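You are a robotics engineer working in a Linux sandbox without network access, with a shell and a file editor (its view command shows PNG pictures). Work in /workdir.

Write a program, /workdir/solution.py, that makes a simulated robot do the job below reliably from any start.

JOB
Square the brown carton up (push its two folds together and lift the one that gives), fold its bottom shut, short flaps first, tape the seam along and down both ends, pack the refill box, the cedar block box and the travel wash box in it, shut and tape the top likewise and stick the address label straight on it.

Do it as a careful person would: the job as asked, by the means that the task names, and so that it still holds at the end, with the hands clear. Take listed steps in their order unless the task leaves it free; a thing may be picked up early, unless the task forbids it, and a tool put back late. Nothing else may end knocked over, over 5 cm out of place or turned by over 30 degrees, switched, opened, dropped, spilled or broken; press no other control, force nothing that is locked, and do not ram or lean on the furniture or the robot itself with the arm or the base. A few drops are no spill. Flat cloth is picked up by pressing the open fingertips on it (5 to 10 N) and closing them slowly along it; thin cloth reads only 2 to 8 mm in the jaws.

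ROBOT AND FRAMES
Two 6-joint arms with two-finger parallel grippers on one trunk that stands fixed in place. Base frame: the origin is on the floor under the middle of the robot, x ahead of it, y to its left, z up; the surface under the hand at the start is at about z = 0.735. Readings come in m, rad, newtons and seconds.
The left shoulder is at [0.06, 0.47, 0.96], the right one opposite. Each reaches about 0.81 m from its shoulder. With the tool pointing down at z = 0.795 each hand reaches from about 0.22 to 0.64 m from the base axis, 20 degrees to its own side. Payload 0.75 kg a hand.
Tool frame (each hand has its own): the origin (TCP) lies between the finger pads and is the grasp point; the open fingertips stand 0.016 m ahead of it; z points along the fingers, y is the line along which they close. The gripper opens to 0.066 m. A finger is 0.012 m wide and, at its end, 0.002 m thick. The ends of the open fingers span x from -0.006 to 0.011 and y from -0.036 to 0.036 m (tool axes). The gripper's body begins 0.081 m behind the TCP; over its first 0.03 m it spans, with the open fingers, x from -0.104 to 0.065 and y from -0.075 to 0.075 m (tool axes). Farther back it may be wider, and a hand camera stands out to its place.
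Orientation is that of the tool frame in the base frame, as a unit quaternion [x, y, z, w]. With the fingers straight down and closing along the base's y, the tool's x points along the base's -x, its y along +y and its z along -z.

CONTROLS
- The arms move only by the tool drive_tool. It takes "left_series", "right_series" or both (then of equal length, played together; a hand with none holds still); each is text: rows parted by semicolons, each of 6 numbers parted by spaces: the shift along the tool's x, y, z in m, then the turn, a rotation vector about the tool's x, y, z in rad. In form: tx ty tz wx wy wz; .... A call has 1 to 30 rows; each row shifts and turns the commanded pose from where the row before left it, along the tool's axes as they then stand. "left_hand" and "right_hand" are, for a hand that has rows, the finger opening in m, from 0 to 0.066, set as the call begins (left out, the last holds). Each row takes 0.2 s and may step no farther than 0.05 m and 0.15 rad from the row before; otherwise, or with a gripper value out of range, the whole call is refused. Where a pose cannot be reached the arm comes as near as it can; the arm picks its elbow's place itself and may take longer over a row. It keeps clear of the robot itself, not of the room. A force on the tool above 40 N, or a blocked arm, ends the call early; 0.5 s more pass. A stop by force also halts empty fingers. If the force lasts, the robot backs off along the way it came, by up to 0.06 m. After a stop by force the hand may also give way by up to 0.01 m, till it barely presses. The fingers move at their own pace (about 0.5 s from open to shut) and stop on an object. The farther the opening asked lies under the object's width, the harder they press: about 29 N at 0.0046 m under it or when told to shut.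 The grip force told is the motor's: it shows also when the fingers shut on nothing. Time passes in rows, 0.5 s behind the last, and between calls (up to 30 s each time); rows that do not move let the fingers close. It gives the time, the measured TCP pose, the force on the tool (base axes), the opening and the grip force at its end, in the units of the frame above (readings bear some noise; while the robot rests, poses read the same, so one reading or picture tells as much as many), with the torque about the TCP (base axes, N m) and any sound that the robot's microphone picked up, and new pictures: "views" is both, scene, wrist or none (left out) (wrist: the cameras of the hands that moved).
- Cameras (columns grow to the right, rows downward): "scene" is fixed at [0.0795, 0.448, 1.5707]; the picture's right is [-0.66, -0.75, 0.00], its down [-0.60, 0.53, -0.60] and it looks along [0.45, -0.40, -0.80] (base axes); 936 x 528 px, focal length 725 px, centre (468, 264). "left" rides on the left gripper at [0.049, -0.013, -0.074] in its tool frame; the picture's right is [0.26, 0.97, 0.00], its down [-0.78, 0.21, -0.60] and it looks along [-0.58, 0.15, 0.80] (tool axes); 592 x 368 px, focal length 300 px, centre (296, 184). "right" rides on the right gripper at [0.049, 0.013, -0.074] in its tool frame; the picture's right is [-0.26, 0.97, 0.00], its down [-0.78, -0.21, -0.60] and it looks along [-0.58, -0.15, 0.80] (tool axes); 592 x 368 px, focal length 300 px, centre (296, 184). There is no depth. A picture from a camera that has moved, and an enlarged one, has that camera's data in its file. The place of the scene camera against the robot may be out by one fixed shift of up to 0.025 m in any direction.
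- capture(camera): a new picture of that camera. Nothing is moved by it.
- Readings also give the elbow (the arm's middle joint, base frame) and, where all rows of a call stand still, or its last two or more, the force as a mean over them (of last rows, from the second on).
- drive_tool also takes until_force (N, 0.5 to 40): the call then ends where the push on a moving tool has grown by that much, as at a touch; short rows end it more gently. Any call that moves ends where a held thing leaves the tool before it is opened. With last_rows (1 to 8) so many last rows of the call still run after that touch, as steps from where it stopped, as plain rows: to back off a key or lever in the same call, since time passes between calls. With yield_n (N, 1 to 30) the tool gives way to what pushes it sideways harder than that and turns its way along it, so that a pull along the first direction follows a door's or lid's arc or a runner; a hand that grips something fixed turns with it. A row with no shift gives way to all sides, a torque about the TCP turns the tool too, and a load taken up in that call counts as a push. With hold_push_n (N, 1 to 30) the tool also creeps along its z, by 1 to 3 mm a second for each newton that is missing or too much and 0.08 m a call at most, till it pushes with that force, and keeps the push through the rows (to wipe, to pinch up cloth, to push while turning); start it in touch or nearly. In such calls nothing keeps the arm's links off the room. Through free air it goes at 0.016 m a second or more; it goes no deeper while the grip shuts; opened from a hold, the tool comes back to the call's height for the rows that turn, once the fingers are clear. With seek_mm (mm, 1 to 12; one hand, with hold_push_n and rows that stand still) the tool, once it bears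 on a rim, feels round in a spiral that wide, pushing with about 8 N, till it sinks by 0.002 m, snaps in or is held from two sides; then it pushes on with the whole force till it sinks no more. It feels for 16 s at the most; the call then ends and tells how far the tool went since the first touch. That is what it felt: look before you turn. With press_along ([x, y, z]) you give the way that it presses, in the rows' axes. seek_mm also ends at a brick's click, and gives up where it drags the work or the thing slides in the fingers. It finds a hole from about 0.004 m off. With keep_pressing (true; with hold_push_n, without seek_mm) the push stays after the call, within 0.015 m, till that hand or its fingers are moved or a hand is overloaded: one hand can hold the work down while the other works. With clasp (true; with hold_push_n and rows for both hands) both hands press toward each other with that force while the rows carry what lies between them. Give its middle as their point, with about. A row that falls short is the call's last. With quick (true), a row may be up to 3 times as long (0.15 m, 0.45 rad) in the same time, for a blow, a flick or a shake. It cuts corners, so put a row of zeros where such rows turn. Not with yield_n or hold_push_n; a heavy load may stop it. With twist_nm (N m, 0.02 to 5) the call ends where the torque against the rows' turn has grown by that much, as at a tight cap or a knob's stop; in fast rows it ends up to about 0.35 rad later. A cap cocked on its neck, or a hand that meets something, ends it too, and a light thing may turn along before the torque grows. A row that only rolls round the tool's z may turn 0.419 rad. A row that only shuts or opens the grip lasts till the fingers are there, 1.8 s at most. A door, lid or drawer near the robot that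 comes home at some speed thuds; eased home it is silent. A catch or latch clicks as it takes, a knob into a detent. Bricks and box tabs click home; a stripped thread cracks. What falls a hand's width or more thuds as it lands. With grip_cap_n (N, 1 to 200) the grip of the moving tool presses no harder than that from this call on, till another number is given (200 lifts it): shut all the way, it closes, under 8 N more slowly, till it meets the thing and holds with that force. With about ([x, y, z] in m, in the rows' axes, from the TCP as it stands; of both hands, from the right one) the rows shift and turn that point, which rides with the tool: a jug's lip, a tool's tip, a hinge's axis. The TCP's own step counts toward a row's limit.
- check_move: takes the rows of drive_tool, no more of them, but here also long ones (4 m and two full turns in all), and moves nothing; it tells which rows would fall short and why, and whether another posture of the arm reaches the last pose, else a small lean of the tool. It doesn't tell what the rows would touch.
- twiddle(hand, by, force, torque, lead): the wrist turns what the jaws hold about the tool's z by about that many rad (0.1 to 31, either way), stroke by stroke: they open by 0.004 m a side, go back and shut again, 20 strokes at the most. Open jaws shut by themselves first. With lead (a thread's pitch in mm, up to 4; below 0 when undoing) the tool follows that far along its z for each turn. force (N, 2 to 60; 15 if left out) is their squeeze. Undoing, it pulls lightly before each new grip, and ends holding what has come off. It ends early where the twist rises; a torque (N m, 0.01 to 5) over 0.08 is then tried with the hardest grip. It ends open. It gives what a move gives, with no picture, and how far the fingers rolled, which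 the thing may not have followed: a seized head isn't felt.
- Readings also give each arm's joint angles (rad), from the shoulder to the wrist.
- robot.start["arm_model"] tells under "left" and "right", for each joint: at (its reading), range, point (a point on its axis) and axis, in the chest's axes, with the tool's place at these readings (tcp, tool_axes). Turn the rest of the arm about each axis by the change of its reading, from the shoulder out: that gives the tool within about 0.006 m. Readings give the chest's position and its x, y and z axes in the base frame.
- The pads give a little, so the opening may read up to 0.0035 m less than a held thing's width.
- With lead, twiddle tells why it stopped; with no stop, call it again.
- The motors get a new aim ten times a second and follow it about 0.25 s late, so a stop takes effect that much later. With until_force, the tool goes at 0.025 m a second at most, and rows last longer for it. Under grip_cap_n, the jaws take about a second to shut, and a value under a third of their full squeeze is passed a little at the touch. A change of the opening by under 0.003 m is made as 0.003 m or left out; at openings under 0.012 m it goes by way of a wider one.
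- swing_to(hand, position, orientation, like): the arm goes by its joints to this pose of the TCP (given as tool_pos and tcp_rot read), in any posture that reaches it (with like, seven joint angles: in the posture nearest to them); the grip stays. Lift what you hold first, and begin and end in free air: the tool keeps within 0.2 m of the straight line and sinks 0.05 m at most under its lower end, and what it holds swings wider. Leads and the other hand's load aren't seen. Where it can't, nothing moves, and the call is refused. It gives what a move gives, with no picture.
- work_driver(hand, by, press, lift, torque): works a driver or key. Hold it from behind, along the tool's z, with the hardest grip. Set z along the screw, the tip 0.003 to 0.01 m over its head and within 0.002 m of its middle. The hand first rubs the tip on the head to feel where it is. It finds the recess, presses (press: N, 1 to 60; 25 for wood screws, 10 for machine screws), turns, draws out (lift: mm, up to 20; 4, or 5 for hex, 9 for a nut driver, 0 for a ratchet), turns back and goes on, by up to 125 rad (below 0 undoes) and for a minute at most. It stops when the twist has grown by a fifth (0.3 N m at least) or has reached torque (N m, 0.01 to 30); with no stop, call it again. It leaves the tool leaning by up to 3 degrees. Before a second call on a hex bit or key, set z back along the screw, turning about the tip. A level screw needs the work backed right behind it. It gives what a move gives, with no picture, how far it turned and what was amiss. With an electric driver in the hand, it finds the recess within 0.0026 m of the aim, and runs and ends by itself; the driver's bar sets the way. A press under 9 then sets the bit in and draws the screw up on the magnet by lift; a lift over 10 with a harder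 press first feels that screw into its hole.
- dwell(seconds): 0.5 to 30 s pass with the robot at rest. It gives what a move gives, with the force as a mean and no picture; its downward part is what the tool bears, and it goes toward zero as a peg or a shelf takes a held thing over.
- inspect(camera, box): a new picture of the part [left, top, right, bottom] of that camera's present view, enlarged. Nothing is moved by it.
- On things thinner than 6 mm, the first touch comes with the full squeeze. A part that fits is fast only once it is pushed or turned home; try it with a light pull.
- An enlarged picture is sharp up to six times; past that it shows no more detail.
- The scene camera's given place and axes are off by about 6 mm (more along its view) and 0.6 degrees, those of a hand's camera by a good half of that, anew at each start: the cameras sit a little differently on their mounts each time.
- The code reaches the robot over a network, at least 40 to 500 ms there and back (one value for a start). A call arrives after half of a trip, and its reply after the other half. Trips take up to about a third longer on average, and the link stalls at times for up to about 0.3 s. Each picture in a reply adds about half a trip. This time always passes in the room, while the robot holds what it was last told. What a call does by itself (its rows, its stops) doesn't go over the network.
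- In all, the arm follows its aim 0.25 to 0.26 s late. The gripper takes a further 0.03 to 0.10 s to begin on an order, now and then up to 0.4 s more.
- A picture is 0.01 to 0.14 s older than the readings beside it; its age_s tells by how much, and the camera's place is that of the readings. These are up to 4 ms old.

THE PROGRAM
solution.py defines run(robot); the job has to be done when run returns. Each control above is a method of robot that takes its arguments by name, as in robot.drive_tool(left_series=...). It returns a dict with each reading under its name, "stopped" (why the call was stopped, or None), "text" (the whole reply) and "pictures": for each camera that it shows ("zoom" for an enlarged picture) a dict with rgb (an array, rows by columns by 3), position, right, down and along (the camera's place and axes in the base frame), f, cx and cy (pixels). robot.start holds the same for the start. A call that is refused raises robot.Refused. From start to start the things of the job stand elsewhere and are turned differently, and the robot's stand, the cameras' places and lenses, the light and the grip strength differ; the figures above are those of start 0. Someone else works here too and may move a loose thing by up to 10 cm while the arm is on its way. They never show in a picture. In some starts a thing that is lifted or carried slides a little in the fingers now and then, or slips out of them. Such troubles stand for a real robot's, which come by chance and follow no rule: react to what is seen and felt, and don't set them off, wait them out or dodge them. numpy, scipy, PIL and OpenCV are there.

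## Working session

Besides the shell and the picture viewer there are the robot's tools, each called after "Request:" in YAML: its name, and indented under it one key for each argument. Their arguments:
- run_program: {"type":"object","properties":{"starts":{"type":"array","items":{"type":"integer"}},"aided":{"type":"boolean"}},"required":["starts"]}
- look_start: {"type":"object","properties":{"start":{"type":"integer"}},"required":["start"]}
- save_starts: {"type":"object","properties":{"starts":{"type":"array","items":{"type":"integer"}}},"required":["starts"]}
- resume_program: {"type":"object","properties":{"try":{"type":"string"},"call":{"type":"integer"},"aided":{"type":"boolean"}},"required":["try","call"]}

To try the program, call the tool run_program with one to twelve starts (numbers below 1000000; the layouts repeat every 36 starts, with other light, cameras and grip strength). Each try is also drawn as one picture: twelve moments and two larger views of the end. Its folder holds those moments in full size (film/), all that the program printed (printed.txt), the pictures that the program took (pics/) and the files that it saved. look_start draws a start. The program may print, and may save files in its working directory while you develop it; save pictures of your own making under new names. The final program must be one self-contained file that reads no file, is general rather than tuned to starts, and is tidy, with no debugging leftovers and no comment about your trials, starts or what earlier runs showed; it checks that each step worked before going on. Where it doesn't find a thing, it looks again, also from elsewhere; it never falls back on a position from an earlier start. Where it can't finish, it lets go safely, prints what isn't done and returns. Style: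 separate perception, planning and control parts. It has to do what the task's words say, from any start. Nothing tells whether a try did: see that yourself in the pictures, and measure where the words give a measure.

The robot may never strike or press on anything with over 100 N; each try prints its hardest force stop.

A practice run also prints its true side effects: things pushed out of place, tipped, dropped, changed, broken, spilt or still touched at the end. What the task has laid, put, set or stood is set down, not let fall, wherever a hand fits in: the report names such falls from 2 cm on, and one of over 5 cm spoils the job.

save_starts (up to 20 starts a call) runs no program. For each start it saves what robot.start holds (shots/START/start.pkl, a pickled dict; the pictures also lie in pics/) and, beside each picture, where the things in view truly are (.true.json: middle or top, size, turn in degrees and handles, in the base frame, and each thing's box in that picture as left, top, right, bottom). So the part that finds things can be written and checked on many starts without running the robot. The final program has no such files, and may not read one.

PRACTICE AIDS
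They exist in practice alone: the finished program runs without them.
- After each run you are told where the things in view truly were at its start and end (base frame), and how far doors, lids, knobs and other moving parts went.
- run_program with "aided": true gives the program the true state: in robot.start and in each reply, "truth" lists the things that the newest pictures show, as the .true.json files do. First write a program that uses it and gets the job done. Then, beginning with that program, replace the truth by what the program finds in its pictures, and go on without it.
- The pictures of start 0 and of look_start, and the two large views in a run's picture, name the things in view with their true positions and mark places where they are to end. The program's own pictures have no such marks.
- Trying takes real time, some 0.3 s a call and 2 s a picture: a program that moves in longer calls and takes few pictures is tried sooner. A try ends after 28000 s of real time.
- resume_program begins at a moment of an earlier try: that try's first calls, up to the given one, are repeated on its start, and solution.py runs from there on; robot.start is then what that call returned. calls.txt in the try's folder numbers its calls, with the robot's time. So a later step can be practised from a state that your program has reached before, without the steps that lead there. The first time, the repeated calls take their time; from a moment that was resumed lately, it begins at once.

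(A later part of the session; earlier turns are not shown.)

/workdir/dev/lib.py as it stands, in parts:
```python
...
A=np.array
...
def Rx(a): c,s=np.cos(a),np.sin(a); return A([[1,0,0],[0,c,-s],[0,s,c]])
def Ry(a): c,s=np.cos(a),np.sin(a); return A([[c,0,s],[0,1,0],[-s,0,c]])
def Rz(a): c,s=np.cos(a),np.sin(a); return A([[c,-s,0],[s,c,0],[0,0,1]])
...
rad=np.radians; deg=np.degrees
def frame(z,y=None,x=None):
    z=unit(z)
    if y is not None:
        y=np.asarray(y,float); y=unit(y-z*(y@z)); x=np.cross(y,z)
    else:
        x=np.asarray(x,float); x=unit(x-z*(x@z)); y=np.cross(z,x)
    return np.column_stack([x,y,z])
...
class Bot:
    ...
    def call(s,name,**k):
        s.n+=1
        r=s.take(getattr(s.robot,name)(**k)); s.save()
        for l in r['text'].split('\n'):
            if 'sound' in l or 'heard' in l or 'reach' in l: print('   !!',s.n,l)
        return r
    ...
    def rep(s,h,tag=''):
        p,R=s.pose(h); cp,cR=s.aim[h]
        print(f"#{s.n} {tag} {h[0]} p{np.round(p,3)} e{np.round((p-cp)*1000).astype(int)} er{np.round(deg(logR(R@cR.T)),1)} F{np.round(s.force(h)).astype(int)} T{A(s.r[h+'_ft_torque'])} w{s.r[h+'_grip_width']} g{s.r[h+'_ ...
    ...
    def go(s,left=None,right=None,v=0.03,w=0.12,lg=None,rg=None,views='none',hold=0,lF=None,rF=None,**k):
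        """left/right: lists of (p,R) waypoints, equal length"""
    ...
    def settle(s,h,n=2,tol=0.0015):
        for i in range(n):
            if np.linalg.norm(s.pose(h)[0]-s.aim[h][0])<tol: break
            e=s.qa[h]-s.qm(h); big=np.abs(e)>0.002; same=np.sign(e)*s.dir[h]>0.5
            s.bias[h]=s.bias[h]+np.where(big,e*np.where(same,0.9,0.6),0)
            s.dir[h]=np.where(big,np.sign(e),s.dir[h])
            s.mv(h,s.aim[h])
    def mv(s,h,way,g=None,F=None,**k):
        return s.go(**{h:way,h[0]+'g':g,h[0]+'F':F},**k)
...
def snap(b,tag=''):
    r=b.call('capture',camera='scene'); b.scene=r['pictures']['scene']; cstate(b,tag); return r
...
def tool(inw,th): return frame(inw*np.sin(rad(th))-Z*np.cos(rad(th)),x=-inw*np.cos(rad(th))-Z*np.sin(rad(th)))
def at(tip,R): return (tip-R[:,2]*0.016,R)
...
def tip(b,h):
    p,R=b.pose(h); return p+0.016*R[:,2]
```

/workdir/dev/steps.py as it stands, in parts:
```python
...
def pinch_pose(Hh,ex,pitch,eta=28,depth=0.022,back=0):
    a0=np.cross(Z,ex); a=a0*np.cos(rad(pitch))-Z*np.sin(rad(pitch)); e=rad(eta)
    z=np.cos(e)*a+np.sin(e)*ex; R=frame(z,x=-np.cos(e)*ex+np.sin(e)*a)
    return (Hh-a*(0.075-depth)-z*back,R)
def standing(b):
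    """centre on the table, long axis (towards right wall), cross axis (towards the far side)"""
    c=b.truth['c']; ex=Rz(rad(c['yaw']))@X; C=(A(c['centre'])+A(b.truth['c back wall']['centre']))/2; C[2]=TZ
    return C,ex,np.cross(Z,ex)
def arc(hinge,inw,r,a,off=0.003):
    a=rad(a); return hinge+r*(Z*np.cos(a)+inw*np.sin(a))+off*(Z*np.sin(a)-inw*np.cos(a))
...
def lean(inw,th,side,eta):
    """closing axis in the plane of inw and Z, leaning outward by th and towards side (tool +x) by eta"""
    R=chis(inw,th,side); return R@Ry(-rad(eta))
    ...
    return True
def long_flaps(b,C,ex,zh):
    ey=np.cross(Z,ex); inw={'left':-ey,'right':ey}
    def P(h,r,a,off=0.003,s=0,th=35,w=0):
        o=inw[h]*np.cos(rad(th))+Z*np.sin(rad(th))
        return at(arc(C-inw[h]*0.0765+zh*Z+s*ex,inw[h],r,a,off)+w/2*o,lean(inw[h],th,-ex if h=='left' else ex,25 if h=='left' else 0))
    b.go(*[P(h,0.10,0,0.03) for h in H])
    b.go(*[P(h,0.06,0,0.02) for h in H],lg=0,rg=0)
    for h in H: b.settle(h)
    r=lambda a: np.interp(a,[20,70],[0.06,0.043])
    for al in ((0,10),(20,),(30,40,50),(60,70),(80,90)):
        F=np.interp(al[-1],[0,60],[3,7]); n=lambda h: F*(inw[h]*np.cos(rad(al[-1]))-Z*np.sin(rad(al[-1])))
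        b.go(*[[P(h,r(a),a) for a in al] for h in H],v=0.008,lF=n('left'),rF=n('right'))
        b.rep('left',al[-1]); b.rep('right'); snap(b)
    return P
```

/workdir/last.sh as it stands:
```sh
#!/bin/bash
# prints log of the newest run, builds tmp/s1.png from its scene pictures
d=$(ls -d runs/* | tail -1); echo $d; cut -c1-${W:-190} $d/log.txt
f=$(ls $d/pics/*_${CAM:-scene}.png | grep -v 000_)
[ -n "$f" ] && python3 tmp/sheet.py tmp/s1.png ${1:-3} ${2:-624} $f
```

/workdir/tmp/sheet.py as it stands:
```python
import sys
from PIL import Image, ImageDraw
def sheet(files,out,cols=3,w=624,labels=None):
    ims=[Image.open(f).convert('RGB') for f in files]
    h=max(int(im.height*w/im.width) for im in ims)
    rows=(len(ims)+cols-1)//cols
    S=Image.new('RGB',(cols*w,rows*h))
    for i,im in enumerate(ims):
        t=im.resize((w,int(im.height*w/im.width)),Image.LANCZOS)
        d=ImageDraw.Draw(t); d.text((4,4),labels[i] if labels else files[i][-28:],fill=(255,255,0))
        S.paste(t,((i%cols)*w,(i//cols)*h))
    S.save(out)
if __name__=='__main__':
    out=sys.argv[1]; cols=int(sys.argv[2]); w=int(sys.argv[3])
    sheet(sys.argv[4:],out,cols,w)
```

```bash
cd /workdir
cat >> dev/steps.py <<'EOF'
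def overfold(b,C,ex,zh,amax=150,roll={'left':-55,'right':55}):
    ey=np.cross(Z,ex); inw={'left':ex,'right':-ex}
    def P(h,r,a,off,th):
        R=tool(inw[h],th); R=R@Rz(np.pi+rad(roll[h]))
        return at(arc(C-inw[h]*0.1115+zh*Z,inw[h],r,a,off),R)
    b.go(*[P(h,0.09,20,0.01,20) for h in H],lg=0,rg=0)
    b.go(*[P(h,0.05,58,0.012,15) for h in H])
    for h in H: b.settle(h)
    r=lambda a: np.interp(a,[80,120],[0.05,0.045])
    for al in ((60,70,80,90,100,110),(120,),(130,),(140,),(amax,)):
        n=lambda h: 6*(inw[h]*np.cos(rad(al[-1]))-Z*np.sin(rad(al[-1])))
        b.go(*[[P(h,r(a),a,0.003,np.interp(a,[110,150],[15,3])) for a in al] for h in H],v=0.01,lF=n('left'),rF=n('right'))
        b.rep('left',al[-1]); b.rep('right'); snap(b)
    b.go(*[[P(h,0.045,a,0.008,15) for a in (130,110,90,70)]+[P(h,0.09,20,0.01,20)] for h in H],v=0.015,lF=0*Z,rF=0*Z); snap(b)
EOF
cat > solution.py <<'EOF'
import sys; sys.path.insert(0,'/workdir/dev')
from lib import *
from steps import *
def run(robot):
    b=Bot(robot,('033_start26',76))
    C,ex,ey=standing(b)
    overfold(b,C,ex,0.2025,roll=RO)
RO={'left':-55,'right':55}
EOF
for l in -55 55; do for r in -55 55; do sed -i "s/^RO=.*/RO={'left':$l,'right':$r}/" solution.py; echo $l $r $(python3 dev/dry.py 033_start26 76 2>&1 | tail -1); done; done
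```

```text
-55 -55 ValueError: limit left [0.2709 0.0247 1.0477] [ 1.2572 0.2223 1.3945 -0.3468 1.1974 -3.1362]
-55 55 ValueError: limit left [0.2705 0.0249 1.0479] [ 1.2582 0.2192 1.3992 -0.3489 1.193 3.1117]
55 -55 ValueError: unreachable right [ 0.4378 -0.0985 1.0405]
55 55 ValueError: unreachable right [ 0.4378 -0.0985 1.0405]
```

```bash
cd /workdir && python3 - <<'EOF'
s=open('/workdir/dev/steps.py').read()
s=s[:s.index('def overfold')]
s+='''def overfold(b,C,ex,zh,amax=150):
    ey=np.cross(Z,ex); inw={'left':ex,'right':-ex}
    def P(h,r,a,off,th,roll=None,eta=0):
        roll={'left':55,'right':55}[h] if roll is None else roll
        R=frame(-(Z-np.tan(rad(th))*inw[h]-np.tan(rad(eta))*ey),x=Rz(rad(roll))@inw[h])
        return at(arc(C-inw[h]*0.1115+zh*Z,inw[h],r,a,off),R)
    b.mv('left',[P('left',0.09,0,0.02,20,ro) for ro in (240,180,120,55)]+[P('left',0.09,20,0.01,20)],g=0)
    b.mv('right',P('right',0.08,30,0.01,18,None,8),g=0)
    b.go(*[P(h,0.05,58,0.012,15) for h in H])
    for h in H: b.settle(h)
    r=lambda a: np.interp(a,[80,120],[0.05,0.045])
    for al in ((60,70,80,90,100,110),(120,),(130,),(140,),(amax,)):
        n=lambda h: 6*(inw[h]*np.cos(rad(al[-1]))-Z*np.sin(rad(al[-1])))
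        b.go(*[[P(h,r(a),a,0.003,np.interp(a,[110,150],[15,3])) for a in al] for h in H],v=0.01,lF=n('left'),rF=n('right'))
        b.rep('left',al[-1]); b.rep('right'); snap(b)
    b.go(*[[P(h,0.045,a,0.008,15) for a in (130,110,90,70)]+[P(h,0.08,30,0.01,18,None,8)] for h in H],v=0.015,lF=0*Z,rF=0*Z); snap(b)
'''
open('/workdir/dev/steps.py','w').write(s)
EOF
sed -i 's/,roll=RO//' solution.py;  python3 dev/dry.py 033_start26 76 2>&1 | tail -1
```

```text
dry ok
```

Request:
resume_program:
  try: "033_start26"
  call: 76
  aided: true

```text
start 26: the program ran to its end; ended at 119 s after 18 calls; force stops 0; side effects: none; picture: runs/035_start26/film.png
truly, at the start (base frame, m): brown carton middle [0.435, 0.12, 0.737], turned -90.0 degrees; refill box middle [0.344, 0.383, 0.755], turned -164.0 degrees; brown carton inside top [0.375, 0.12, 0.813], turned -90.0 degrees; cedar block box middle [0.652, 0.31, 0.75], turned 152.0 degrees; travel wash box middle [0.649, 0.154, 0.752], turned -96.0 degrees; address label middle [0.565, -0.275, 0.81], turned -90.0 degrees; brown carton back bottom flap middle [0.331, -0.03, 0.746], turned to 0.0 degrees (shut 90.0, open 0.0); brown carton back wall middle [0.435, -0.03, 0.746], turned to 178.0 degrees (shut 90.0, open 0.0); brown carton front bottom flap middle [0.331, 0.12, 0.737], turned to 0.0 degrees (shut 90.0, open 0.0); brown carton left bottom flap middle [0.335, 0.155, 0.743], turned to 0.0 degrees (shut 90.0, open 0.0); brown carton back top flap middle [0.539, -0.03, 0.746], turned to 0.0 degrees (shut 90.0, open 0.0); brown carton left wall middle [0.435, 0.155, 0.743], turned to 2.0 degrees (shut 90.0, open 0.0); red tape gun middle [0.383, -0.316, 0.764], turned -70.0 degrees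; brown carton left top flap middle [0.535, 0.155, 0.743], turned to 0.0 degrees (shut 90.0, open 0.0); brown carton front top flap middle [0.539, 0.12, 0.737], turned to 0.0 degrees (shut 90.0, open 0.0); label feeder middle [0.591, -0.275, 0.772], turned -90.0 degrees
truly, at the end (base frame, m): brown carton middle [0.311, -0.1, 0.876], turned -37.0 degrees; refill box middle [0.344, 0.383, 0.755], turned -164.0 degrees; brown carton inside top [0.358, -0.039, 0.936], turned -37.0 degrees; cedar block box middle [0.652, 0.31, 0.75], turned 152.0 degrees; travel wash box middle [0.649, 0.154, 0.752], turned -96.0 degrees; address label middle [0.565, -0.275, 0.81], turned -90.0 degrees; brown carton right bottom flap middle [0.42, -0.085, 0.944], turned to 81.2 degrees (shut 90.0, open 0.0); brown carton left bottom flap middle [0.301, 0.003, 0.943], turned to 82.8 degrees (shut 90.0, open 0.0); brown carton back bottom flap middle [0.41, 0.019, 0.98], turned to -1.5 degrees (shut 90.0, open 0.0); brown carton front bottom flap middle [0.311, -0.101, 0.98], turned to -1.5 degrees (shut 90.0, open 0.0); brown carton right wall middle [0.449, -0.109, 0.876], turned to 87.4 degrees (shut 90.0, open 0.0); brown carton left wall middle [0.272, 0.027, 0.876], turned to 87.4 degrees (shut 90.0, open 0.0); brown carton back wall middle [0.41, 0.018, 0.876], turned to 92.6 degrees (shut 90.0, open 0.0); brown carton right top flap middle [0.449, -0.109, 0.777], turned to -0.0 degrees (shut 90.0, open 0.0); brown carton left top flap middle [0.272, 0.027, 0.777], turned to 0.0 degrees (shut 90.0, open 0.0); brown carton back top flap middle [0.409, 0.018, 0.773], turned to 1.1 degrees (shut 90.0, open 0.0)
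truly, parts that move: brown carton back bottom flap turns from 90 (shut) to 0 (open) degrees: 0 at the start, -1.5 to 0 on the way, -1.5 at the end; brown carton back wall turns from 90 (shut) to 0 (open) degrees: 178 at the start, 92.3 to 178 on the way, 92.6 at the end; brown carton front bottom flap turns from 90 (shut) to 0 (open) degrees: 0 at the start, -1.5 to 0 on the way, -1.5 at the end; brown carton left bottom flap turns from 90 (shut) to 0 (open) degrees: 0 at the start, 0 to 148.3 on the way, 82.8 at the end; brown carton back top flap turns from 90 (shut) to 0 (open) degrees: 0 at the start, 0 to 1.3 on the way, 1.1 at the end; brown carton left wall turns from 90 (shut) to 0 (open) degrees: 2 at the start, 2 to 87.7 on the way, 87.4 at the end; brown carton left top flap turns from 90 (shut) to 0 (open) degrees: 0 at the start, 0 to 0 on the way, 0 at the end; brown carton front top flap turns from 90 (shut) to 0 (open) degrees: 0 at the start, 0 to 0.8 on the way, 0.8 at the end
```

```bash
cd /workdir && ./last.sh 3 600
```

```text
runs/035_start26
#83 110 l p[0.304 0.002 0.94 ] e[-1  0  0] er[ 0.4  0.2 -0.2] F[ 2 -6  5] T[ 0.    0.04 -0.07] w0.0 g20 
#83  r p[ 0.42  -0.084  0.937] e[ 2  0 -3] er[-0.3  0.2 -0.3] F[1 2 5] T[-0.02  0.06 -0.05] w0.0 g19 
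  #84  C[0.314, -0.1, 0.876] y-37.0 t90 bbf=-1.5 btf=1.3 bw=92.5 fbf=-1.5 lbf=114.1 lw=87.5 rbf=113.6 rw=87.5
#85 120 l p[0.298 0.006 0.928] e[-4  2 -5] er[ 0.8  0.1 -0.1] F[-2  3  2] T[-0.03 -0.11  0.07] w0.0 g20 
#85  r p[ 0.424 -0.088  0.927] e[ 3 -2 -6] er[-0.3  0.8 -0.1] F[4 6 3] T[0.08 0.09 0.06] w0.0 g20 
  #86  C[0.314, -0.101, 0.876] y-37.0 t90 bbf=-1.5 btf=1.1 bw=92.5 fbf=-1.5 lbf=132.5 lw=87.5 rbf=125.9 rw=87.5
#87 130 l p[0.297 0.007 0.925] e[-2  1 -1] er[ 0.8  0.2 -0.2] F[-1  5  3] T[-0.05 -0.06  0.06] w0.0 g19 
#87  r p[ 0.426 -0.089  0.923] e[ 3 -1 -3] er[-0.3  0.5 -0.6] F[5 8 3] T[0.07 0.1  0.04] w0.0 g20 
  #88  C[0.314, -0.101, 0.876] y-37.0 t90 bbf=-1.5 btf=1.1 bw=92.5 fbf=-1.5 lbf=136.7 lw=87.5 rbf=131.8 rw=87.5
#89 140 l p[0.294 0.01  0.92 ] e[-3  1 -1] er[ 0.5  0.1 -0.2] F[0 4 3] T[-0.04 -0.05  0.04] w0.0 g20 
#89  r p[ 0.43  -0.092  0.918] e[ 3 -2 -3] er[-0.1  0.3 -1. ] F[5 8 2] T[0.08 0.1  0.07] w0.0 g20 
  #90  C[0.314, -0.101, 0.876] y-37.0 t90 bbf=-1.5 btf=1.1 bw=92.5 fbf=-1.5 lbf=146.0 lw=87.5 rbf=140.7 rw=87.5
#91 150 l p[0.292 0.01  0.919] e[ 1 -1  3] er[-0.3 -0.4  0. ] F[2 1 3] T[-0.05  0.02  0.06] w0.0 g20 
#91  r p[ 0.433 -0.095  0.914] e[ 2 -2 -2] er[ 0.3  0.4 -0.5] F[4 8 4] T[0.03 0.07 0.1 ] w0.0 g20 
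  #92  C[0.313, -0.1, 0.876] y-37.0 t90 bbf=-1.5 btf=1.1 bw=92.8 fbf=-1.5 lbf=148.3 lw=87.2 rbf=148.0 rw=87.2
  #94  C[0.311, -0.1, 0.876] y-37.0 t90 bbf=-1.5 btf=1.1 bw=92.6 fbf=-1.5 lbf=82.8 lw=87.4 rbf=81.2 rw=87.4
```

```bash
cd /workdir
python3 - <<'EOF'
s=open('/workdir/dev/steps.py').read()
s=s.replace("    b.go(*[P(h,0.10,0,0.03) for h in H])\n","""    for h in H:
        p,R=b.aim[h]; b.mv(h,at(A([*tip(b,h)[:2],C[2]+zh+0.092]),R@Ry(0) if h=='left' else P(h,0,0)[1]))
    b.go(*[P(h,0.10,0,0.03) for h in H])
""")
open('/workdir/dev/steps.py','w').write(s)
EOF
cat > solution.py <<'EOF'
import sys; sys.path.insert(0,'/workdir/dev')
from lib import *
from steps import *
def run(robot):
    b=Bot(robot,('035_start26',94))
    C,ex,ey=standing(b)
    b.go(*[(b.aim[h][0]+0.012*Z,b.aim[h][1]) for h in H])
    long_flaps(b,C,ex,0.2065)
EOF
python3 dev/dry.py 035_start26 94 2>&1 | tail -1
```

```text
dry ok
```

Request:
resume_program:
  try: "035_start26"
  call: 94
  aided: true

```text
start 26: the program ran to its end; ended at 144 s after 19 calls; force stops 0; side effects: parcel back is still touched; parcel front bottom is still touched; picture: runs/036_start26/film.png
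truly, at the start (base frame, m): brown carton middle [0.435, 0.12, 0.737], turned -90.0 degrees; refill box middle [0.344, 0.383, 0.755], turned -164.0 degrees; brown carton inside top [0.375, 0.12, 0.813], turned -90.0 degrees; cedar block box middle [0.652, 0.31, 0.75], turned 152.0 degrees; travel wash box middle [0.649, 0.154, 0.752], turned -96.0 degrees; address label middle [0.565, -0.275, 0.81], turned -90.0 degrees; brown carton back bottom flap middle [0.331, -0.03, 0.746], turned to 0.0 degrees (shut 90.0, open 0.0); brown carton back wall middle [0.435, -0.03, 0.746], turned to 178.0 degrees (shut 90.0, open 0.0); brown carton front bottom flap middle [0.331, 0.12, 0.737], turned to 0.0 degrees (shut 90.0, open 0.0); brown carton left bottom flap middle [0.335, 0.155, 0.743], turned to 0.0 degrees (shut 90.0, open 0.0); brown carton back top flap middle [0.539, -0.03, 0.746], turned to 0.0 degrees (shut 90.0, open 0.0); brown carton left wall middle [0.435, 0.155, 0.743], turned to 2.0 degrees (shut 90.0, open 0.0); red tape gun middle [0.383, -0.316, 0.764], turned -70.0 degrees; brown carton left top flap middle [0.535, 0.155, 0.743], turned to 0.0 degrees (shut 90.0, open 0.0); brown carton front top flap middle [0.539, 0.12, 0.737], turned to 0.0 degrees (shut 90.0, open 0.0); label feeder middle [0.591, -0.275, 0.772], turned -90.0 degrees
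truly, at the end (base frame, m): brown carton middle [0.293, -0.138, 0.876], turned -34.0 degrees; refill box middle [0.344, 0.383, 0.755], turned -164.0 degrees; brown carton inside top [0.336, -0.075, 0.936], turned -34.0 degrees; cedar block box middle [0.652, 0.31, 0.75], turned 152.0 degrees; travel wash box middle [0.649, 0.154, 0.752], turned -96.0 degrees; address label middle [0.565, -0.275, 0.81], turned -90.0 degrees; brown carton front bottom flap middle [0.315, -0.107, 0.943], turned to 88.9 degrees (shut 90.0, open 0.0); brown carton back bottom flap middle [0.383, -0.018, 0.98], turned to 6.2 degrees (shut 90.0, open 0.0); brown carton left bottom flap middle [0.277, -0.036, 0.938], turned to 89.7 degrees (shut 90.0, open 0.0); brown carton back wall middle [0.385, -0.015, 0.876], turned to 92.6 degrees (shut 90.0, open 0.0); brown carton right bottom flap middle [0.401, -0.117, 0.938], turned to 89.6 degrees (shut 90.0, open 0.0); brown carton left wall middle [0.247, -0.013, 0.876], turned to 87.4 degrees (shut 90.0, open 0.0); brown carton right wall middle [0.432, -0.14, 0.876], turned to 87.4 degrees (shut 90.0, open 0.0); brown carton back top flap middle [0.386, -0.014, 0.773], turned to -2.0 degrees (shut 90.0, open 0.0); brown carton left top flap middle [0.247, -0.013, 0.776], turned to 0.0 degrees (shut 90.0, open 0.0); brown carton right top flap middle [0.431, -0.14, 0.777], turned to -0.0 degrees (shut 90.0, open 0.0)
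truly, parts that move: brown carton back bottom flap turns from 90 (shut) to 0 (open) degrees: 0 at the start, -1.5 to 19 on the way, 6.2 at the end; brown carton back wall turns from 90 (shut) to 0 (open) degrees: 178 at the start, 90.5 to 178 on the way, 92.6 at the end; brown carton front bottom flap turns from 90 (shut) to 0 (open) degrees: 0 at the start, -1.5 to 89.3 on the way, 88.9 at the end; brown carton left bottom flap turns from 90 (shut) to 0 (open) degrees: 0 at the start, 0 to 148.3 on the way, 89.7 at the end; brown carton back top flap turns from 90 (shut) to 0 (open) degrees: 0 at the start, -3.4 to 10.4 on the way, -2 at the end; brown carton left wall turns from 90 (shut) to 0 (open) degrees: 2 at the start, 2 to 89.4 on the way, 87.4 at the end; brown carton left top flap turns from 90 (shut) to 0 (open) degrees: 0 at the start, 0 to 0 on the way, 0 at the end; brown carton front top flap turns from 90 (shut) to 0 (open) degrees: 0 at the start, -7.2 to 3.8 on the way, 3.8 at the end
```

```bash
cd /workdir && ./last.sh 3 600
```

```text
runs/036_start26
#104 10 l p[0.405 0.026 1.016] e[3 1 3] er[ 0.2 -0.6  0.3] F[0 6 0] T[ 0.08  0.03 -0.09] w0.0 g19 
#104  r p[ 0.313 -0.105  1.011] e[-1 -1 -4] er[-0.5  0.7 -0.1] F[-5 -7  0] T[-0.03  0.04 -0.08] w0.0 g20 
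  #105  C[0.312, -0.102, 0.876] y-39.0 t90 bbf=8.6 btf=1.1 bw=91.5 fbf=11.2 ftf=0.6 lbf=83.0 lw=88.5 rbf=81.2 rw=88.5
#106 20 l p[0.404 0.022 1.016] e[9 5 5] er[ 0.1 -0.9  0.8] F[2 8 3] T[ 0.07  0.04 -0.14] w0.0 g20 
#106  r p[ 0.318 -0.096  1.007] e[-1 -1 -5] er[-0.7  0.6 -0.1] F[-7 -8  1] T[-0.12  0.13 -0.12] w0.0 g19 
  #107  C[0.314, -0.101, 0.876] y-40.0 t90 bbf=14.7 btf=1.2 bw=90.7 fbf=19.5 ftf=0.6 lbf=83.4 lw=89.3 rbf=81.5 rw=89.3
#108 50 l p[0.419 0.028 0.997] e[35 26 10] er[ 0.3 -2.1  3.9] F[ 8 15 13] T[ 0.19 -0.08 -0.04] w0.0 g19 
#108  r p[ 0.328 -0.083  0.998] e[-2 -2  9] er[ 0.5 -0.4 -0.1] F[-14 -19  16] T[-0.19 -0.06 -0.23] w0.0 g20 
  #109  C[0.323, -0.092, 0.876] y-40.0 t90 bbf=19.0 btf=10.4 bw=90.5 fbf=26.3 ftf=-7.2 lbf=84.3 lw=89.4 rbf=82.4 rw=89.4
#110 70 l p[0.387 0.009 0.964] e[ 5  9 -7] er[ 1.3 -0.1  0.4] F[4 2 3] T[ 0.13 -0.02 -0.01] w0.0 g20 
#110  r p[ 0.331 -0.08   0.964] e[-1 -2 -8] er[-1.1  0.5 -0.2] F[-2 -2  5] T[-0.04  0.08  0.05] w0.0 g19 
  #111  C[0.297, -0.131, 0.876] y-34.0 t90 bbf=6.9 btf=-1.4 bw=92.6 fbf=80.8 lbf=89.5 lw=87.4 rbf=88.7 rw=87.4
#112 90 l p[0.386 0.002 0.959] e[6 5 3] er[ 0.1 -0.1  1. ] F[ 2  4 11] T[ 0.07  0.14 -0.03] w0.0 g20 
#112  r p[ 0.333 -0.08   0.95 ] e[-1 -5 -7] er[-1.2  0.7 -0.3] F[1 0 5] T[-0.1  -0.03  0.  ] w0.0 g20 
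  #113  C[0.293, -0.138, 0.876] y-34.0 t90 bbf=6.2 btf=-2.0 bw=92.6 fbf=88.9 lbf=89.7 lw=87.4 rbf=89.6 rw=87.4
```

```bash
cd /workdir
cat >> dev/steps.py <<'EOF'
def squeeze(b,C,ex,zh,depth=0.03,ws=(0.035,0.026,0.02,0.016)):
    ey=np.cross(Z,ex); inw={'left':ex,'right':-ex}; ETA={'left':0,'right':8}
    def P(h,x,z): return at(C-inw[h]*(0.1115-x)+(zh+z)*Z+0.012*ey,lean(inw[h],0,-ey,ETA[h]))
    b.go(*[P(h,0.0,0.085) for h in H],lg=0.06,rg=0.06)
    b.go(*[P(h,0.018,0.055) for h in H])
    for h in H: b.settle(h)
    b.go(*[P(h,0.018,-depth) for h in H],v=0.012,lF=-4*Z,rF=-4*Z); snap(b)
    for w in ws:
        b.go(*[P(h,w/2-0.003,-depth) for h in H],lg=w,rg=w,v=0.005,hold=3); b.rep('left',w); b.rep('right'); snap(b)
    b.go(*[P(h,0.018,-depth) for h in H],lg=0.05,rg=0.05,v=0.005,lF=0*Z,rF=0*Z)
    b.go(*[P(h,0.018,0.03) for h in H],v=0.02); snap(b)
EOF
cat > solution.py <<'EOF'
import sys; sys.path.insert(0,'/workdir/dev')
from lib import *
from steps import *
def run(robot):
    b=Bot(robot,('033_start26',76))
    C,ex,ey=standing(b)
    squeeze(b,C,ex,0.2025)
EOF
python3 dev/dry.py 033_start26 76 2>&1 | tail -1
```

```text
dry ok
```

Request:
resume_program:
  try: "033_start26"
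  call: 76
  aided: true

```text
start 26: the program ran to its end; ended at 117 s after 19 calls; force stops 0; side effects: none; picture: runs/037_start26/film.png
truly, at the start (base frame, m): brown carton middle [0.435, 0.12, 0.737], turned -90.0 degrees; refill box middle [0.344, 0.383, 0.755], turned -164.0 degrees; brown carton inside top [0.375, 0.12, 0.813], turned -90.0 degrees; cedar block box middle [0.652, 0.31, 0.75], turned 152.0 degrees; travel wash box middle [0.649, 0.154, 0.752], turned -96.0 degrees; address label middle [0.565, -0.275, 0.81], turned -90.0 degrees; brown carton back bottom flap middle [0.331, -0.03, 0.746], turned to 0.0 degrees (shut 90.0, open 0.0); brown carton back wall middle [0.435, -0.03, 0.746], turned to 178.0 degrees (shut 90.0, open 0.0); brown carton front bottom flap middle [0.331, 0.12, 0.737], turned to 0.0 degrees (shut 90.0, open 0.0); brown carton left bottom flap middle [0.335, 0.155, 0.743], turned to 0.0 degrees (shut 90.0, open 0.0); brown carton back top flap middle [0.539, -0.03, 0.746], turned to 0.0 degrees (shut 90.0, open 0.0); brown carton left wall middle [0.435, 0.155, 0.743], turned to 2.0 degrees (shut 90.0, open 0.0); red tape gun middle [0.383, -0.316, 0.764], turned -70.0 degrees; brown carton left top flap middle [0.535, 0.155, 0.743], turned to 0.0 degrees (shut 90.0, open 0.0); brown carton front top flap middle [0.539, 0.12, 0.737], turned to 0.0 degrees (shut 90.0, open 0.0); label feeder middle [0.591, -0.275, 0.772], turned -90.0 degrees
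truly, at the end (base frame, m): brown carton middle [0.312, -0.096, 0.876], turned -36.0 degrees; refill box middle [0.344, 0.383, 0.755], turned -164.0 degrees; brown carton inside top [0.357, -0.034, 0.936], turned -36.0 degrees; cedar block box middle [0.652, 0.31, 0.75], turned 152.0 degrees; travel wash box middle [0.649, 0.154, 0.752], turned -96.0 degrees; address label middle [0.565, -0.275, 0.81], turned -90.0 degrees; brown carton right bottom flap middle [0.424, -0.082, 0.958], turned to 59.1 degrees (shut 90.0, open 0.0); brown carton left bottom flap middle [0.299, 0.006, 0.935], turned to 94.9 degrees (shut 90.0, open 0.0); brown carton back bottom flap middle [0.408, 0.025, 0.98], turned to -1.5 degrees (shut 90.0, open 0.0); brown carton left wall middle [0.27, 0.03, 0.876], turned to 87.4 degrees (shut 90.0, open 0.0); brown carton front bottom flap middle [0.311, -0.097, 0.98], turned to -1.5 degrees (shut 90.0, open 0.0); brown carton right wall middle [0.45, -0.102, 0.876], turned to 87.4 degrees (shut 90.0, open 0.0); brown carton back wall middle [0.408, 0.024, 0.876], turned to 92.6 degrees (shut 90.0, open 0.0); brown carton left top flap middle [0.27, 0.03, 0.777], turned to 0.0 degrees (shut 90.0, open 0.0); brown carton right top flap middle [0.45, -0.102, 0.777], turned to -0.0 degrees (shut 90.0, open 0.0); brown carton back top flap middle [0.408, 0.024, 0.773], turned to -0.0 degrees (shut 90.0, open 0.0)
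truly, parts that move: brown carton back bottom flap turns from 90 (shut) to 0 (open) degrees: 0 at the start, -1.5 to 0 on the way, -1.5 at the end; brown carton back wall turns from 90 (shut) to 0 (open) degrees: 178 at the start, 92.1 to 178 on the way, 92.6 at the end; brown carton front bottom flap turns from 90 (shut) to 0 (open) degrees: 0 at the start, -1.5 to 0 on the way, -1.5 at the end; brown carton left bottom flap turns from 90 (shut) to 0 (open) degrees: 0 at the start, 0 to 161 on the way, 94.9 at the end; brown carton back top flap turns from 90 (shut) to 0 (open) degrees: 0 at the start, 0 to 8.2 on the way, -0 at the end; brown carton left wall turns from 90 (shut) to 0 (open) degrees: 2 at the start, 2 to 87.9 on the way, 87.4 at the end; brown carton left top flap turns from 90 (shut) to 0 (open) degrees: 0 at the start, 0 to 0 on the way, 0 at the end; brown carton front top flap turns from 90 (shut) to 0 (open) degrees: 0 at the start, 0 to 0.8 on the way, 0.8 at the end
```

```bash
cd /workdir && ./last.sh 3 600
```

```text
runs/037_start26
  #84  C[0.319, -0.093, 0.876] y-36.0 t90 bbf=-1.5 btf=8.2 bw=92.6 fbf=-1.5 lbf=125.6 lw=87.4 rbf=92.8 rw=87.4
#85 0.035 l p[0.291 0.029 0.92 ] e[ 0  2 -4] er[ 0.2  0.2 -0.2] F[ 2 -5  4] T[-0.01  0.   -0.1 ] w0.0354 g2 
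#85  r p[ 0.453 -0.086  0.954] e[ 8  6 30] er[ 2.6 -3.2  0.5] F[-2 -4 22] T[-0.22 -0.41 -0.09] w0.0351 g1 
  #86  C[0.316, -0.093, 0.876] y-36.0 t90 bbf=-1.5 btf=6.8 bw=92.6 fbf=-1.5 lbf=138.9 lw=87.4 rbf=95.0 rw=87.4
STOP stopped in row 4 (left hand): the held thing left the tool; the commanded pose is now the measured one
#87 0.026 l p[0.287 0.03  0.92 ] e[0 0 0] er[-0.1 -0.1 -0.3] F[0 2 2] T[-0.07 -0.05 -0.02] w0.0259 g2 STOP
#87  r p[ 0.456 -0.088  0.954] e[0 0 0] er[ 2.6 -3.   0.2] F[-1 -2  3] T[ 0.01 -0.05  0.02] w0.0269 g2 STOP
  #88  C[0.317, -0.095, 0.876] y-36.0 t90 bbf=-1.5 btf=6.7 bw=92.5 fbf=-1.5 lbf=148.1 lw=87.5 rbf=95.0 rw=87.5
STOP stopped in row 6 (left hand): the held thing left the tool; the commanded pose is now the measured one
#89 0.02 l p[0.286 0.028 0.931] e[0 0 0] er[-1.3 -0.8 -0.2] F[ 0  0 -1] T[ 0.04 -0.04 -0.02] w0.0199 g3 STOP
#89  r p[ 0.457 -0.089  0.956] e[0 0 0] er[ 2.4 -2.6  0.1] F[-2 -2  2] T[-0.02 -0.05 -0.03] w0.0198 g0 STOP
  #90  C[0.319, -0.098, 0.88] y-35.0 t90 bbf=-1.5 btf=0.7 bw=92.1 fbf=-1.5 lbf=152.8 lw=87.9 rbf=92.6 rw=87.9
STOP stopped in row 2 (left hand): the held thing left the tool; the commanded pose is now the measured one
#91 0.016 l p[0.284 0.03  0.934] e[0 0 0] er[-1.  -0.4 -0.2] F[0 1 0] T[-0.02 -0.11 -0.01] w0.0144 g4 STOP
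#91  r p[ 0.457 -0.09   0.974] e[0 0 0] er[ 1.8 -1.7  0.5] F[-1 -2 -1] T[ 0.03 -0.04  0.  ] w0.0156 g0 STOP
  #92  C[0.319, -0.098, 0.882] y-35.0 t90 bbf=-1.5 btf=0.7 bw=92.1 fbf=-1.5 lbf=161.0 lw=87.9 rbf=61.4 rw=87.9
  #95  C[0.312, -0.096, 0.876] y-36.0 t90 bbf=-1.5 bw=92.6 fbf=-1.5 lbf=94.9 lw=87.4 rbf=59.1 rw=87.4
```

```bash
cd /workdir
python3 - <<'EOF'
s=open('/workdir/dev/steps.py').read()
s=s[:s.index('def squeeze')]
s+='''def squeeze(b,C,ex,zh,depth=0.035,w=0.020):
    ey=np.cross(Z,ex); inw={'left':ex,'right':-ex}; ETA={'left':0,'right':8}
    def P(h,x,z): return at(C-inw[h]*(0.1115-x)+(zh+z)*Z+0.012*ey,lean(inw[h],0,-ey,ETA[h]))
    b.go(*[P(h,0.0,0.085) for h in H],lg=0.066,rg=0.066)
    b.go(*[P(h,0.007,0.045) for h in H])
    for h in H: b.settle(h)
    b.go(*[P(h,0.007,-depth) for h in H],v=0.012); snap(b)
    b.go(*[b.aim[h] for h in H],lg=w,rg=w,hold=4); b.rep('left',w); b.rep('right'); snap(b)
    b.go(*[b.aim[h] for h in H],lg=0.066,rg=0.066,hold=2)
    b.go(*[P(h,0.007,0.085) for h in H],v=0.02); snap(b)
def handover(b,C,ex,zh,P,F=6):
    ey=np.cross(Z,ex)
    b.go(P('left',0.043,90,s=-0.02),P('right',0.043,90,s=0.085),v=0.01,lF=-F*Z,rF=-F*Z)
    for w,th in ((0.022,28),(0.044,20),(0.066,10)):
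        b.mv('left',P('left',0.043,90,s=-0.02,th=th,w=w),g=w,v=0.01)
    b.mv('left',P('left',0.043,90,s=-0.02,th=0,w=0.066),F=-10*Z,v=0.01); b.rep('left'); snap(b)
    b.mv('right',[P('right',0.043,90,0.03,s=0.085),P('right',-0.1,90,0.1,s=0.085)],F=0*Z); snap(b)
'''
open('/workdir/dev/steps.py','w').write(s)
EOF
cat > solution.py <<'EOF'
import sys; sys.path.insert(0,'/workdir/dev')
from lib import *
from steps import *
def run(robot):
    b=Bot(robot,('033_start26',76))
    C,ex,ey=standing(b)
    squeeze(b,C,ex,0.2025)
    C,ex,ey=standing(b)
    P=long_flaps(b,C,ex,0.2065)
    C,ex,ey=standing(b); b.x['carton']=(C,ex)
    handover(b,C,ex,0.2065,P)
EOF
python3 dev/dry.py 033_start26 76 2>&1 | tail -1; ls runs/021_start26/pics | grep zoom.png | head; ls runs/017_start26/pics | grep zoom.png
```

```text
dry ok
016_zoom.png
019_zoom.png
021_zoom.png
023_zoom.png
025_zoom.png
027_zoom.png
030_zoom.png
032_zoom.png
035_zoom.png
037_zoom.png
019_zoom.png
```

Request:
resume_program:
  try: "033_start26"
  call: 76
  aided: true

```text
start 26: the program ran to its end; ended at 140 s after 37 calls; force stops 0; side effects: parcel back bottom is still touched; picture: runs/038_start26/film.png
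truly, at the start (base frame, m): brown carton middle [0.435, 0.12, 0.737], turned -90.0 degrees; refill box middle [0.344, 0.383, 0.755], turned -164.0 degrees; brown carton inside top [0.375, 0.12, 0.813], turned -90.0 degrees; cedar block box middle [0.652, 0.31, 0.75], turned 152.0 degrees; travel wash box middle [0.649, 0.154, 0.752], turned -96.0 degrees; address label middle [0.565, -0.275, 0.81], turned -90.0 degrees; brown carton back bottom flap middle [0.331, -0.03, 0.746], turned to 0.0 degrees (shut 90.0, open 0.0); brown carton back wall middle [0.435, -0.03, 0.746], turned to 178.0 degrees (shut 90.0, open 0.0); brown carton front bottom flap middle [0.331, 0.12, 0.737], turned to 0.0 degrees (shut 90.0, open 0.0); brown carton left bottom flap middle [0.335, 0.155, 0.743], turned to 0.0 degrees (shut 90.0, open 0.0); brown carton back top flap middle [0.539, -0.03, 0.746], turned to 0.0 degrees (shut 90.0, open 0.0); brown carton left wall middle [0.435, 0.155, 0.743], turned to 2.0 degrees (shut 90.0, open 0.0); red tape gun middle [0.383, -0.316, 0.764], turned -70.0 degrees; brown carton left top flap middle [0.535, 0.155, 0.743], turned to 0.0 degrees (shut 90.0, open 0.0); brown carton front top flap middle [0.539, 0.12, 0.737], turned to 0.0 degrees (shut 90.0, open 0.0); label feeder middle [0.591, -0.275, 0.772], turned -90.0 degrees
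truly, at the end (base frame, m): brown carton middle [0.362, -0.231, 0.876], turned -10.0 degrees; refill box middle [0.344, 0.383, 0.755], turned -164.0 degrees; brown carton inside top [0.376, -0.156, 0.936], turned -10.0 degrees; cedar block box middle [0.652, 0.31, 0.75], turned 152.0 degrees; travel wash box middle [0.649, 0.154, 0.752], turned -96.0 degrees; address label middle [0.565, -0.275, 0.81], turned -90.0 degrees; brown carton back bottom flap middle [0.395, -0.086, 0.98], turned to 7.5 degrees (shut 90.0, open 0.0); brown carton back wall middle [0.396, -0.081, 0.877], turned to 92.6 degrees (shut 90.0, open 0.0); brown carton front bottom flap middle [0.367, -0.203, 0.967], turned to 48.7 degrees (shut 90.0, open 0.0); brown carton left bottom flap middle [0.306, -0.144, 0.939], turned to 89.3 degrees (shut 90.0, open 0.0); brown carton left wall middle [0.269, -0.135, 0.877], turned to 87.4 degrees (shut 90.0, open 0.0); brown carton right bottom flap middle [0.452, -0.168, 0.94], turned to 88.3 degrees (shut 90.0, open 0.0); brown carton back top flap middle [0.396, -0.08, 0.773], turned to -0.5 degrees (shut 90.0, open 0.0); brown carton left top flap middle [0.269, -0.135, 0.777], turned to 0.0 degrees (shut 90.0, open 0.0); brown carton right wall middle [0.489, -0.176, 0.877], turned to 87.4 degrees (shut 90.0, open 0.0); brown carton front top flap middle [0.362, -0.229, 0.773], turned to 3.0 degrees (shut 90.0, open 0.0)
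truly, parts that move: brown carton back bottom flap turns from 90 (shut) to 0 (open) degrees: 0 at the start, -1.5 to 15.8 on the way, 7.5 at the end; brown carton back wall turns from 90 (shut) to 0 (open) degrees: 178 at the start, 87.8 to 178 on the way, 92.6 at the end; brown carton front bottom flap turns from 90 (shut) to 0 (open) degrees: 0 at the start, -1.5 to 90.3 on the way, 48.7 at the end; brown carton left bottom flap turns from 90 (shut) to 0 (open) degrees: 0 at the start, 0 to 158.2 on the way, 89.3 at the end; brown carton back top flap turns from 90 (shut) to 0 (open) degrees: 0 at the start, -2.7 to 0.7 on the way, -0.5 at the end; brown carton left wall turns from 90 (shut) to 0 (open) degrees: 2 at the start, 2 to 92.2 on the way, 87.4 at the end; brown carton left top flap turns from 90 (shut) to 0 (open) degrees: 0 at the start, 0 to 0 on the way, 0 at the end; brown carton front top flap turns from 90 (shut) to 0 (open) degrees: 0 at the start, 0 to 3.1 on the way, 3 at the end
```

```bash
cd /workdir && ./last.sh 3 600; python3 tmp/sheet.py tmp/s2.png 2 800 runs/017_start26/pics/019_zoom.png runs/021_start26/pics/016_zoom.png
```

```text
runs/038_start26
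  #83  C[0.314, -0.1, 0.876] y-36.0 t90 bbf=-1.5 btf=0.7 bw=92.6 fbf=-1.5 lbf=130.4 lw=87.4 rbf=123.1 rw=87.4
STOP stopped in row 1 (left hand): the held thing left the tool; the commanded pose is now the measured one
#84 0.02 l p[0.283 0.031 0.918] e[0 0 0] er[ 0.2  0.4 -0. ] F[-1  1  0] T[-0.04 -0.07 -0.01] w0.0185 g4 STOP
#84  r p[ 0.456 -0.096  0.923] e[0 0 0] er[ 0.2 -0.6 -0.1] F[1 1 1] T[-0.01  0.02  0.04] w0.0205 g2 STOP
  #85  C[0.313, -0.103, 0.876] y-36.0 t90 bbf=-1.5 bw=91.0 fbf=-1.5 lbf=158.2 lw=89.0 rbf=152.3 rw=89.0
  #88  C[0.31, -0.1, 0.876] y-36.0 t90 bbf=-1.5 bw=91.7 fbf=-1.5 lbf=85.3 lw=88.3 rbf=84.2 rw=88.3
#96 10 l p[0.402 0.028 1.013] e[5 1 0] er[-0.  -0.4  0.4] F[-3  9  1] T[ 0.04 -0.04 -0.02] w0.0 g19 
#96  r p[ 0.312 -0.106  1.012] e[ 0 -3 -2] er[-0.4  0.4 -0.2] F[-4 -7  0] T[-0.11  0.08 -0.1 ] w0.0 g19 
  #97  C[0.311, -0.102, 0.876] y-37.0 t90 bbf=8.7 bw=92.0 fbf=10.7 ftf=1.2 lbf=85.3 lw=88.0 rbf=84.4 rw=88.0
#98 20 l p[0.402 0.024 1.013] e[11  6  2] er[-0.  -0.8  0.8] F[1 8 2] T[ 0.06  0.   -0.1 ] w0.0 g20 
#98  r p[ 0.317 -0.098  1.009] e[ 0 -3 -3] er[-0.4  0.4 -0.2] F[-6 -8  0] T[-0.18  0.1  -0.12] w0.0 g20 
  #99  C[0.312, -0.101, 0.876] y-39.0 t90 bbf=13.6 bw=91.6 fbf=18.3 ftf=1.2 lbf=85.6 lw=88.4 rbf=84.4 rw=88.4
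#100 50 l p[0.397 0.016 0.986] e[17 13 -2] er[ 0.6 -0.4  1.8] F[5 6 4] T[ 0.01 -0.08  0.05] w0.0 g19 
#100  r p[ 0.329 -0.083  0.985] e[ 1 -4 -4] er[-0.3  0.5 -0.2] F[-4 -5  3] T[-0.1   0.07 -0.04] w0.0 g20 
  #101  C[0.304, -0.117, 0.876] y-36.0 t90 bbf=14.7 btf=-1.2 bw=92.0 fbf=58.4 lbf=88.8 lw=88.0 rbf=86.4 rw=88.0
#102 70 l p[0.387 0.009 0.962] e[ 8  8 -8] er[ 1.2 -0.1  0.6] F[4 3 4] T[ 0.14  0.02 -0.05] w0.0 g20 
#102  r p[ 0.33  -0.083  0.968] e[ 0 -6 -5] er[-0.7  0.6 -0.1] F[-1 -1  5] T[-0.09  0.07  0.  ] w0.0 g19 
  #103  C[0.297, -0.13, 0.876] y-34.0 t90 bbf=6.7 btf=-1.6 bw=92.6 fbf=77.8 lbf=89.4 lw=87.4 rbf=88.4 rw=87.4
#104 90 l p[0.386 0.006 0.96 ] e[10  8  3] er[ 0.2 -0.3  0.9] F[ 0  7 13] T[ 0.09  0.15 -0.1 ] w0.0 g20 
#104  r p[ 0.333 -0.08   0.952] e[ 1 -6 -5] er[-0.5  0.4 -0.3] F[-1 -2  9] T[-0.06  0.03  0.02] w0.0 g20 
  #105  C[0.296, -0.133, 0.876] y-35.0 t90 bbf=6.2 btf=-2.7 bw=92.6 fbf=90.3 lbf=90.0 lw=87.4 rbf=90.0 rw=87.4
#110  l p[ 0.335 -0.019  0.947] e[ -2   4 -12] er[1.6 0.8 0.4] F[-2  7  0] T[-0.13  0.02 -0.12] w0.0657 g0 
  #111  bbf=7.6 btf=-0.5 bw=92.6 fbf=70.2 ftf=3.1 lbf=89.3 lw=87.4 rbf=88.3 rw=87.4
  #113  C[0.362, -0.231, 0.876] y-10.0 t90 bbf=7.5 btf=-0.5 bw=92.6 fbf=48.7 ftf=3.0 lbf=89.3 lw=87.4 rbf=88.3 rw=87.4
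```

View /workdir/tmp/s2.png

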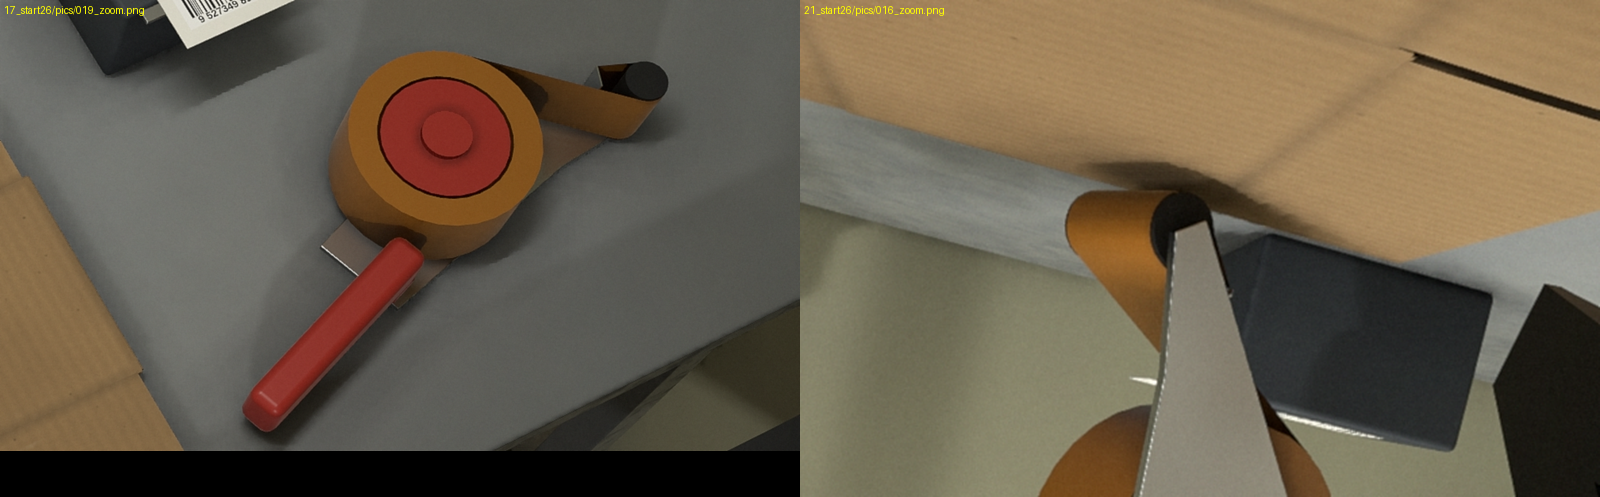

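```bash
cd /workdir
python3 - <<'EOF'
s=open('/workdir/dev/steps.py').read()
s=s[:s.index('def long_flaps')]+s[s.index('def squeeze'):s.index('def handover')]
s=s.replace('w=0.020):','w=0.016):').replace("snap(b)\n    b.go(*[b.aim[h] for h in H],lg=0.066","b.call('dwell',seconds=1); snap(b)\n    b.go(*[b.aim[h] for h in H],lg=0.066")
s+='''def long_flaps(b,C,ex,zh,C1=None,ex1=None):
    ey=np.cross(Z,ex); Hb=lambda C,ex: C+0.0765*np.cross(Z,ex)+zh*Z-0.03*ex
    def PR(r,a,off=0.003,th=35,s=0.03):
        o=ey*np.cos(rad(th))+Z*np.sin(rad(th))
        return at(arc(C-ey*0.0765+zh*Z+s*ex,ey,r,a,off)-0.035*o,lean(ey,th,-ex,-10))
    def PL(r,a,off=0.003,eta=30,s=-0.03):
        return at(arc(C+ey*0.0765+zh*Z+s*ex,-ey,r,a,off)-0.033*ey,lean(-ey,0,-ex,eta))
    b.mv('right',[at(A([*tip(b,'right')[:2],C[2]+zh+0.09])-0.06*ey,lean(ey,0,-ex,-5)@Rx(0.15)),PR(0.125,0,0.04),PR(0.06,0,0.03)])
    b.mv('left',[pinch_pose(Hb(C,ex),ex,90,back=0.06)]); b.settle('left'); b.mv('left',pinch_pose(Hb(C,ex),ex,90))
    b.mv('left',b.aim['left'],g=0,hold=4); snap(b)
    b.settle('right')
    r=lambda a: np.interp(a,[20,70],[0.06,0.046])
    n=lambda inw,a,F: F*(inw*np.cos(rad(a))-Z*np.sin(rad(a)))
    for al,F in (((0,10,20),5),((30,40,50),6),((60,70,80,90),9)):
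        b.mv('right',[PR(r(a),a) for a in al],v=0.01,F=n(ey,al[-1],F)); b.rep('right',al[-1]); snap(b)
    b.mv('left',b.aim['left'],g=0.066,hold=3); snap(b)
    r=lambda a: np.interp(a,[20,70],[0.055,0.043])
    for al,F in (((0,10,20),4),((30,40,50),5),((60,70,80,90),10)):
        b.mv('left',[PL(r(a),a) for a in al],v=0.01,F=n(-ey,al[-1],F)); b.rep('left',al[-1]); snap(b)
    b.mv('right',[PR(0.04,90,0.02),PR(-0.1,90,0.1)],F=0*Z); snap(b)
'''
open('/workdir/dev/steps.py','w').write(s)
EOF
cat > solution.py <<'EOF'
import sys; sys.path.insert(0,'/workdir/dev')
from lib import *
from steps import *
def run(robot):
    b=Bot(robot,('038_start26',83))
    C,ex,ey=standing(b)
    b.go(*[b.aim[h] for h in H],lg=0.016,rg=0.016,hold=4); b.call('dwell',seconds=1.5); snap(b)
    b.go(*[b.aim[h] for h in H],lg=0.066,rg=0.066,hold=2)
    b.go(*[(b.aim[h][0]+0.115*Z,b.aim[h][1]) for h in H],v=0.02); snap(b)
    C,ex,ey=standing(b)
    long_flaps(b,C,ex,0.2065)
EOF
python3 dev/dry.py 038_start26 83 2>&1 | tail -1
```

```text
dry ok
```

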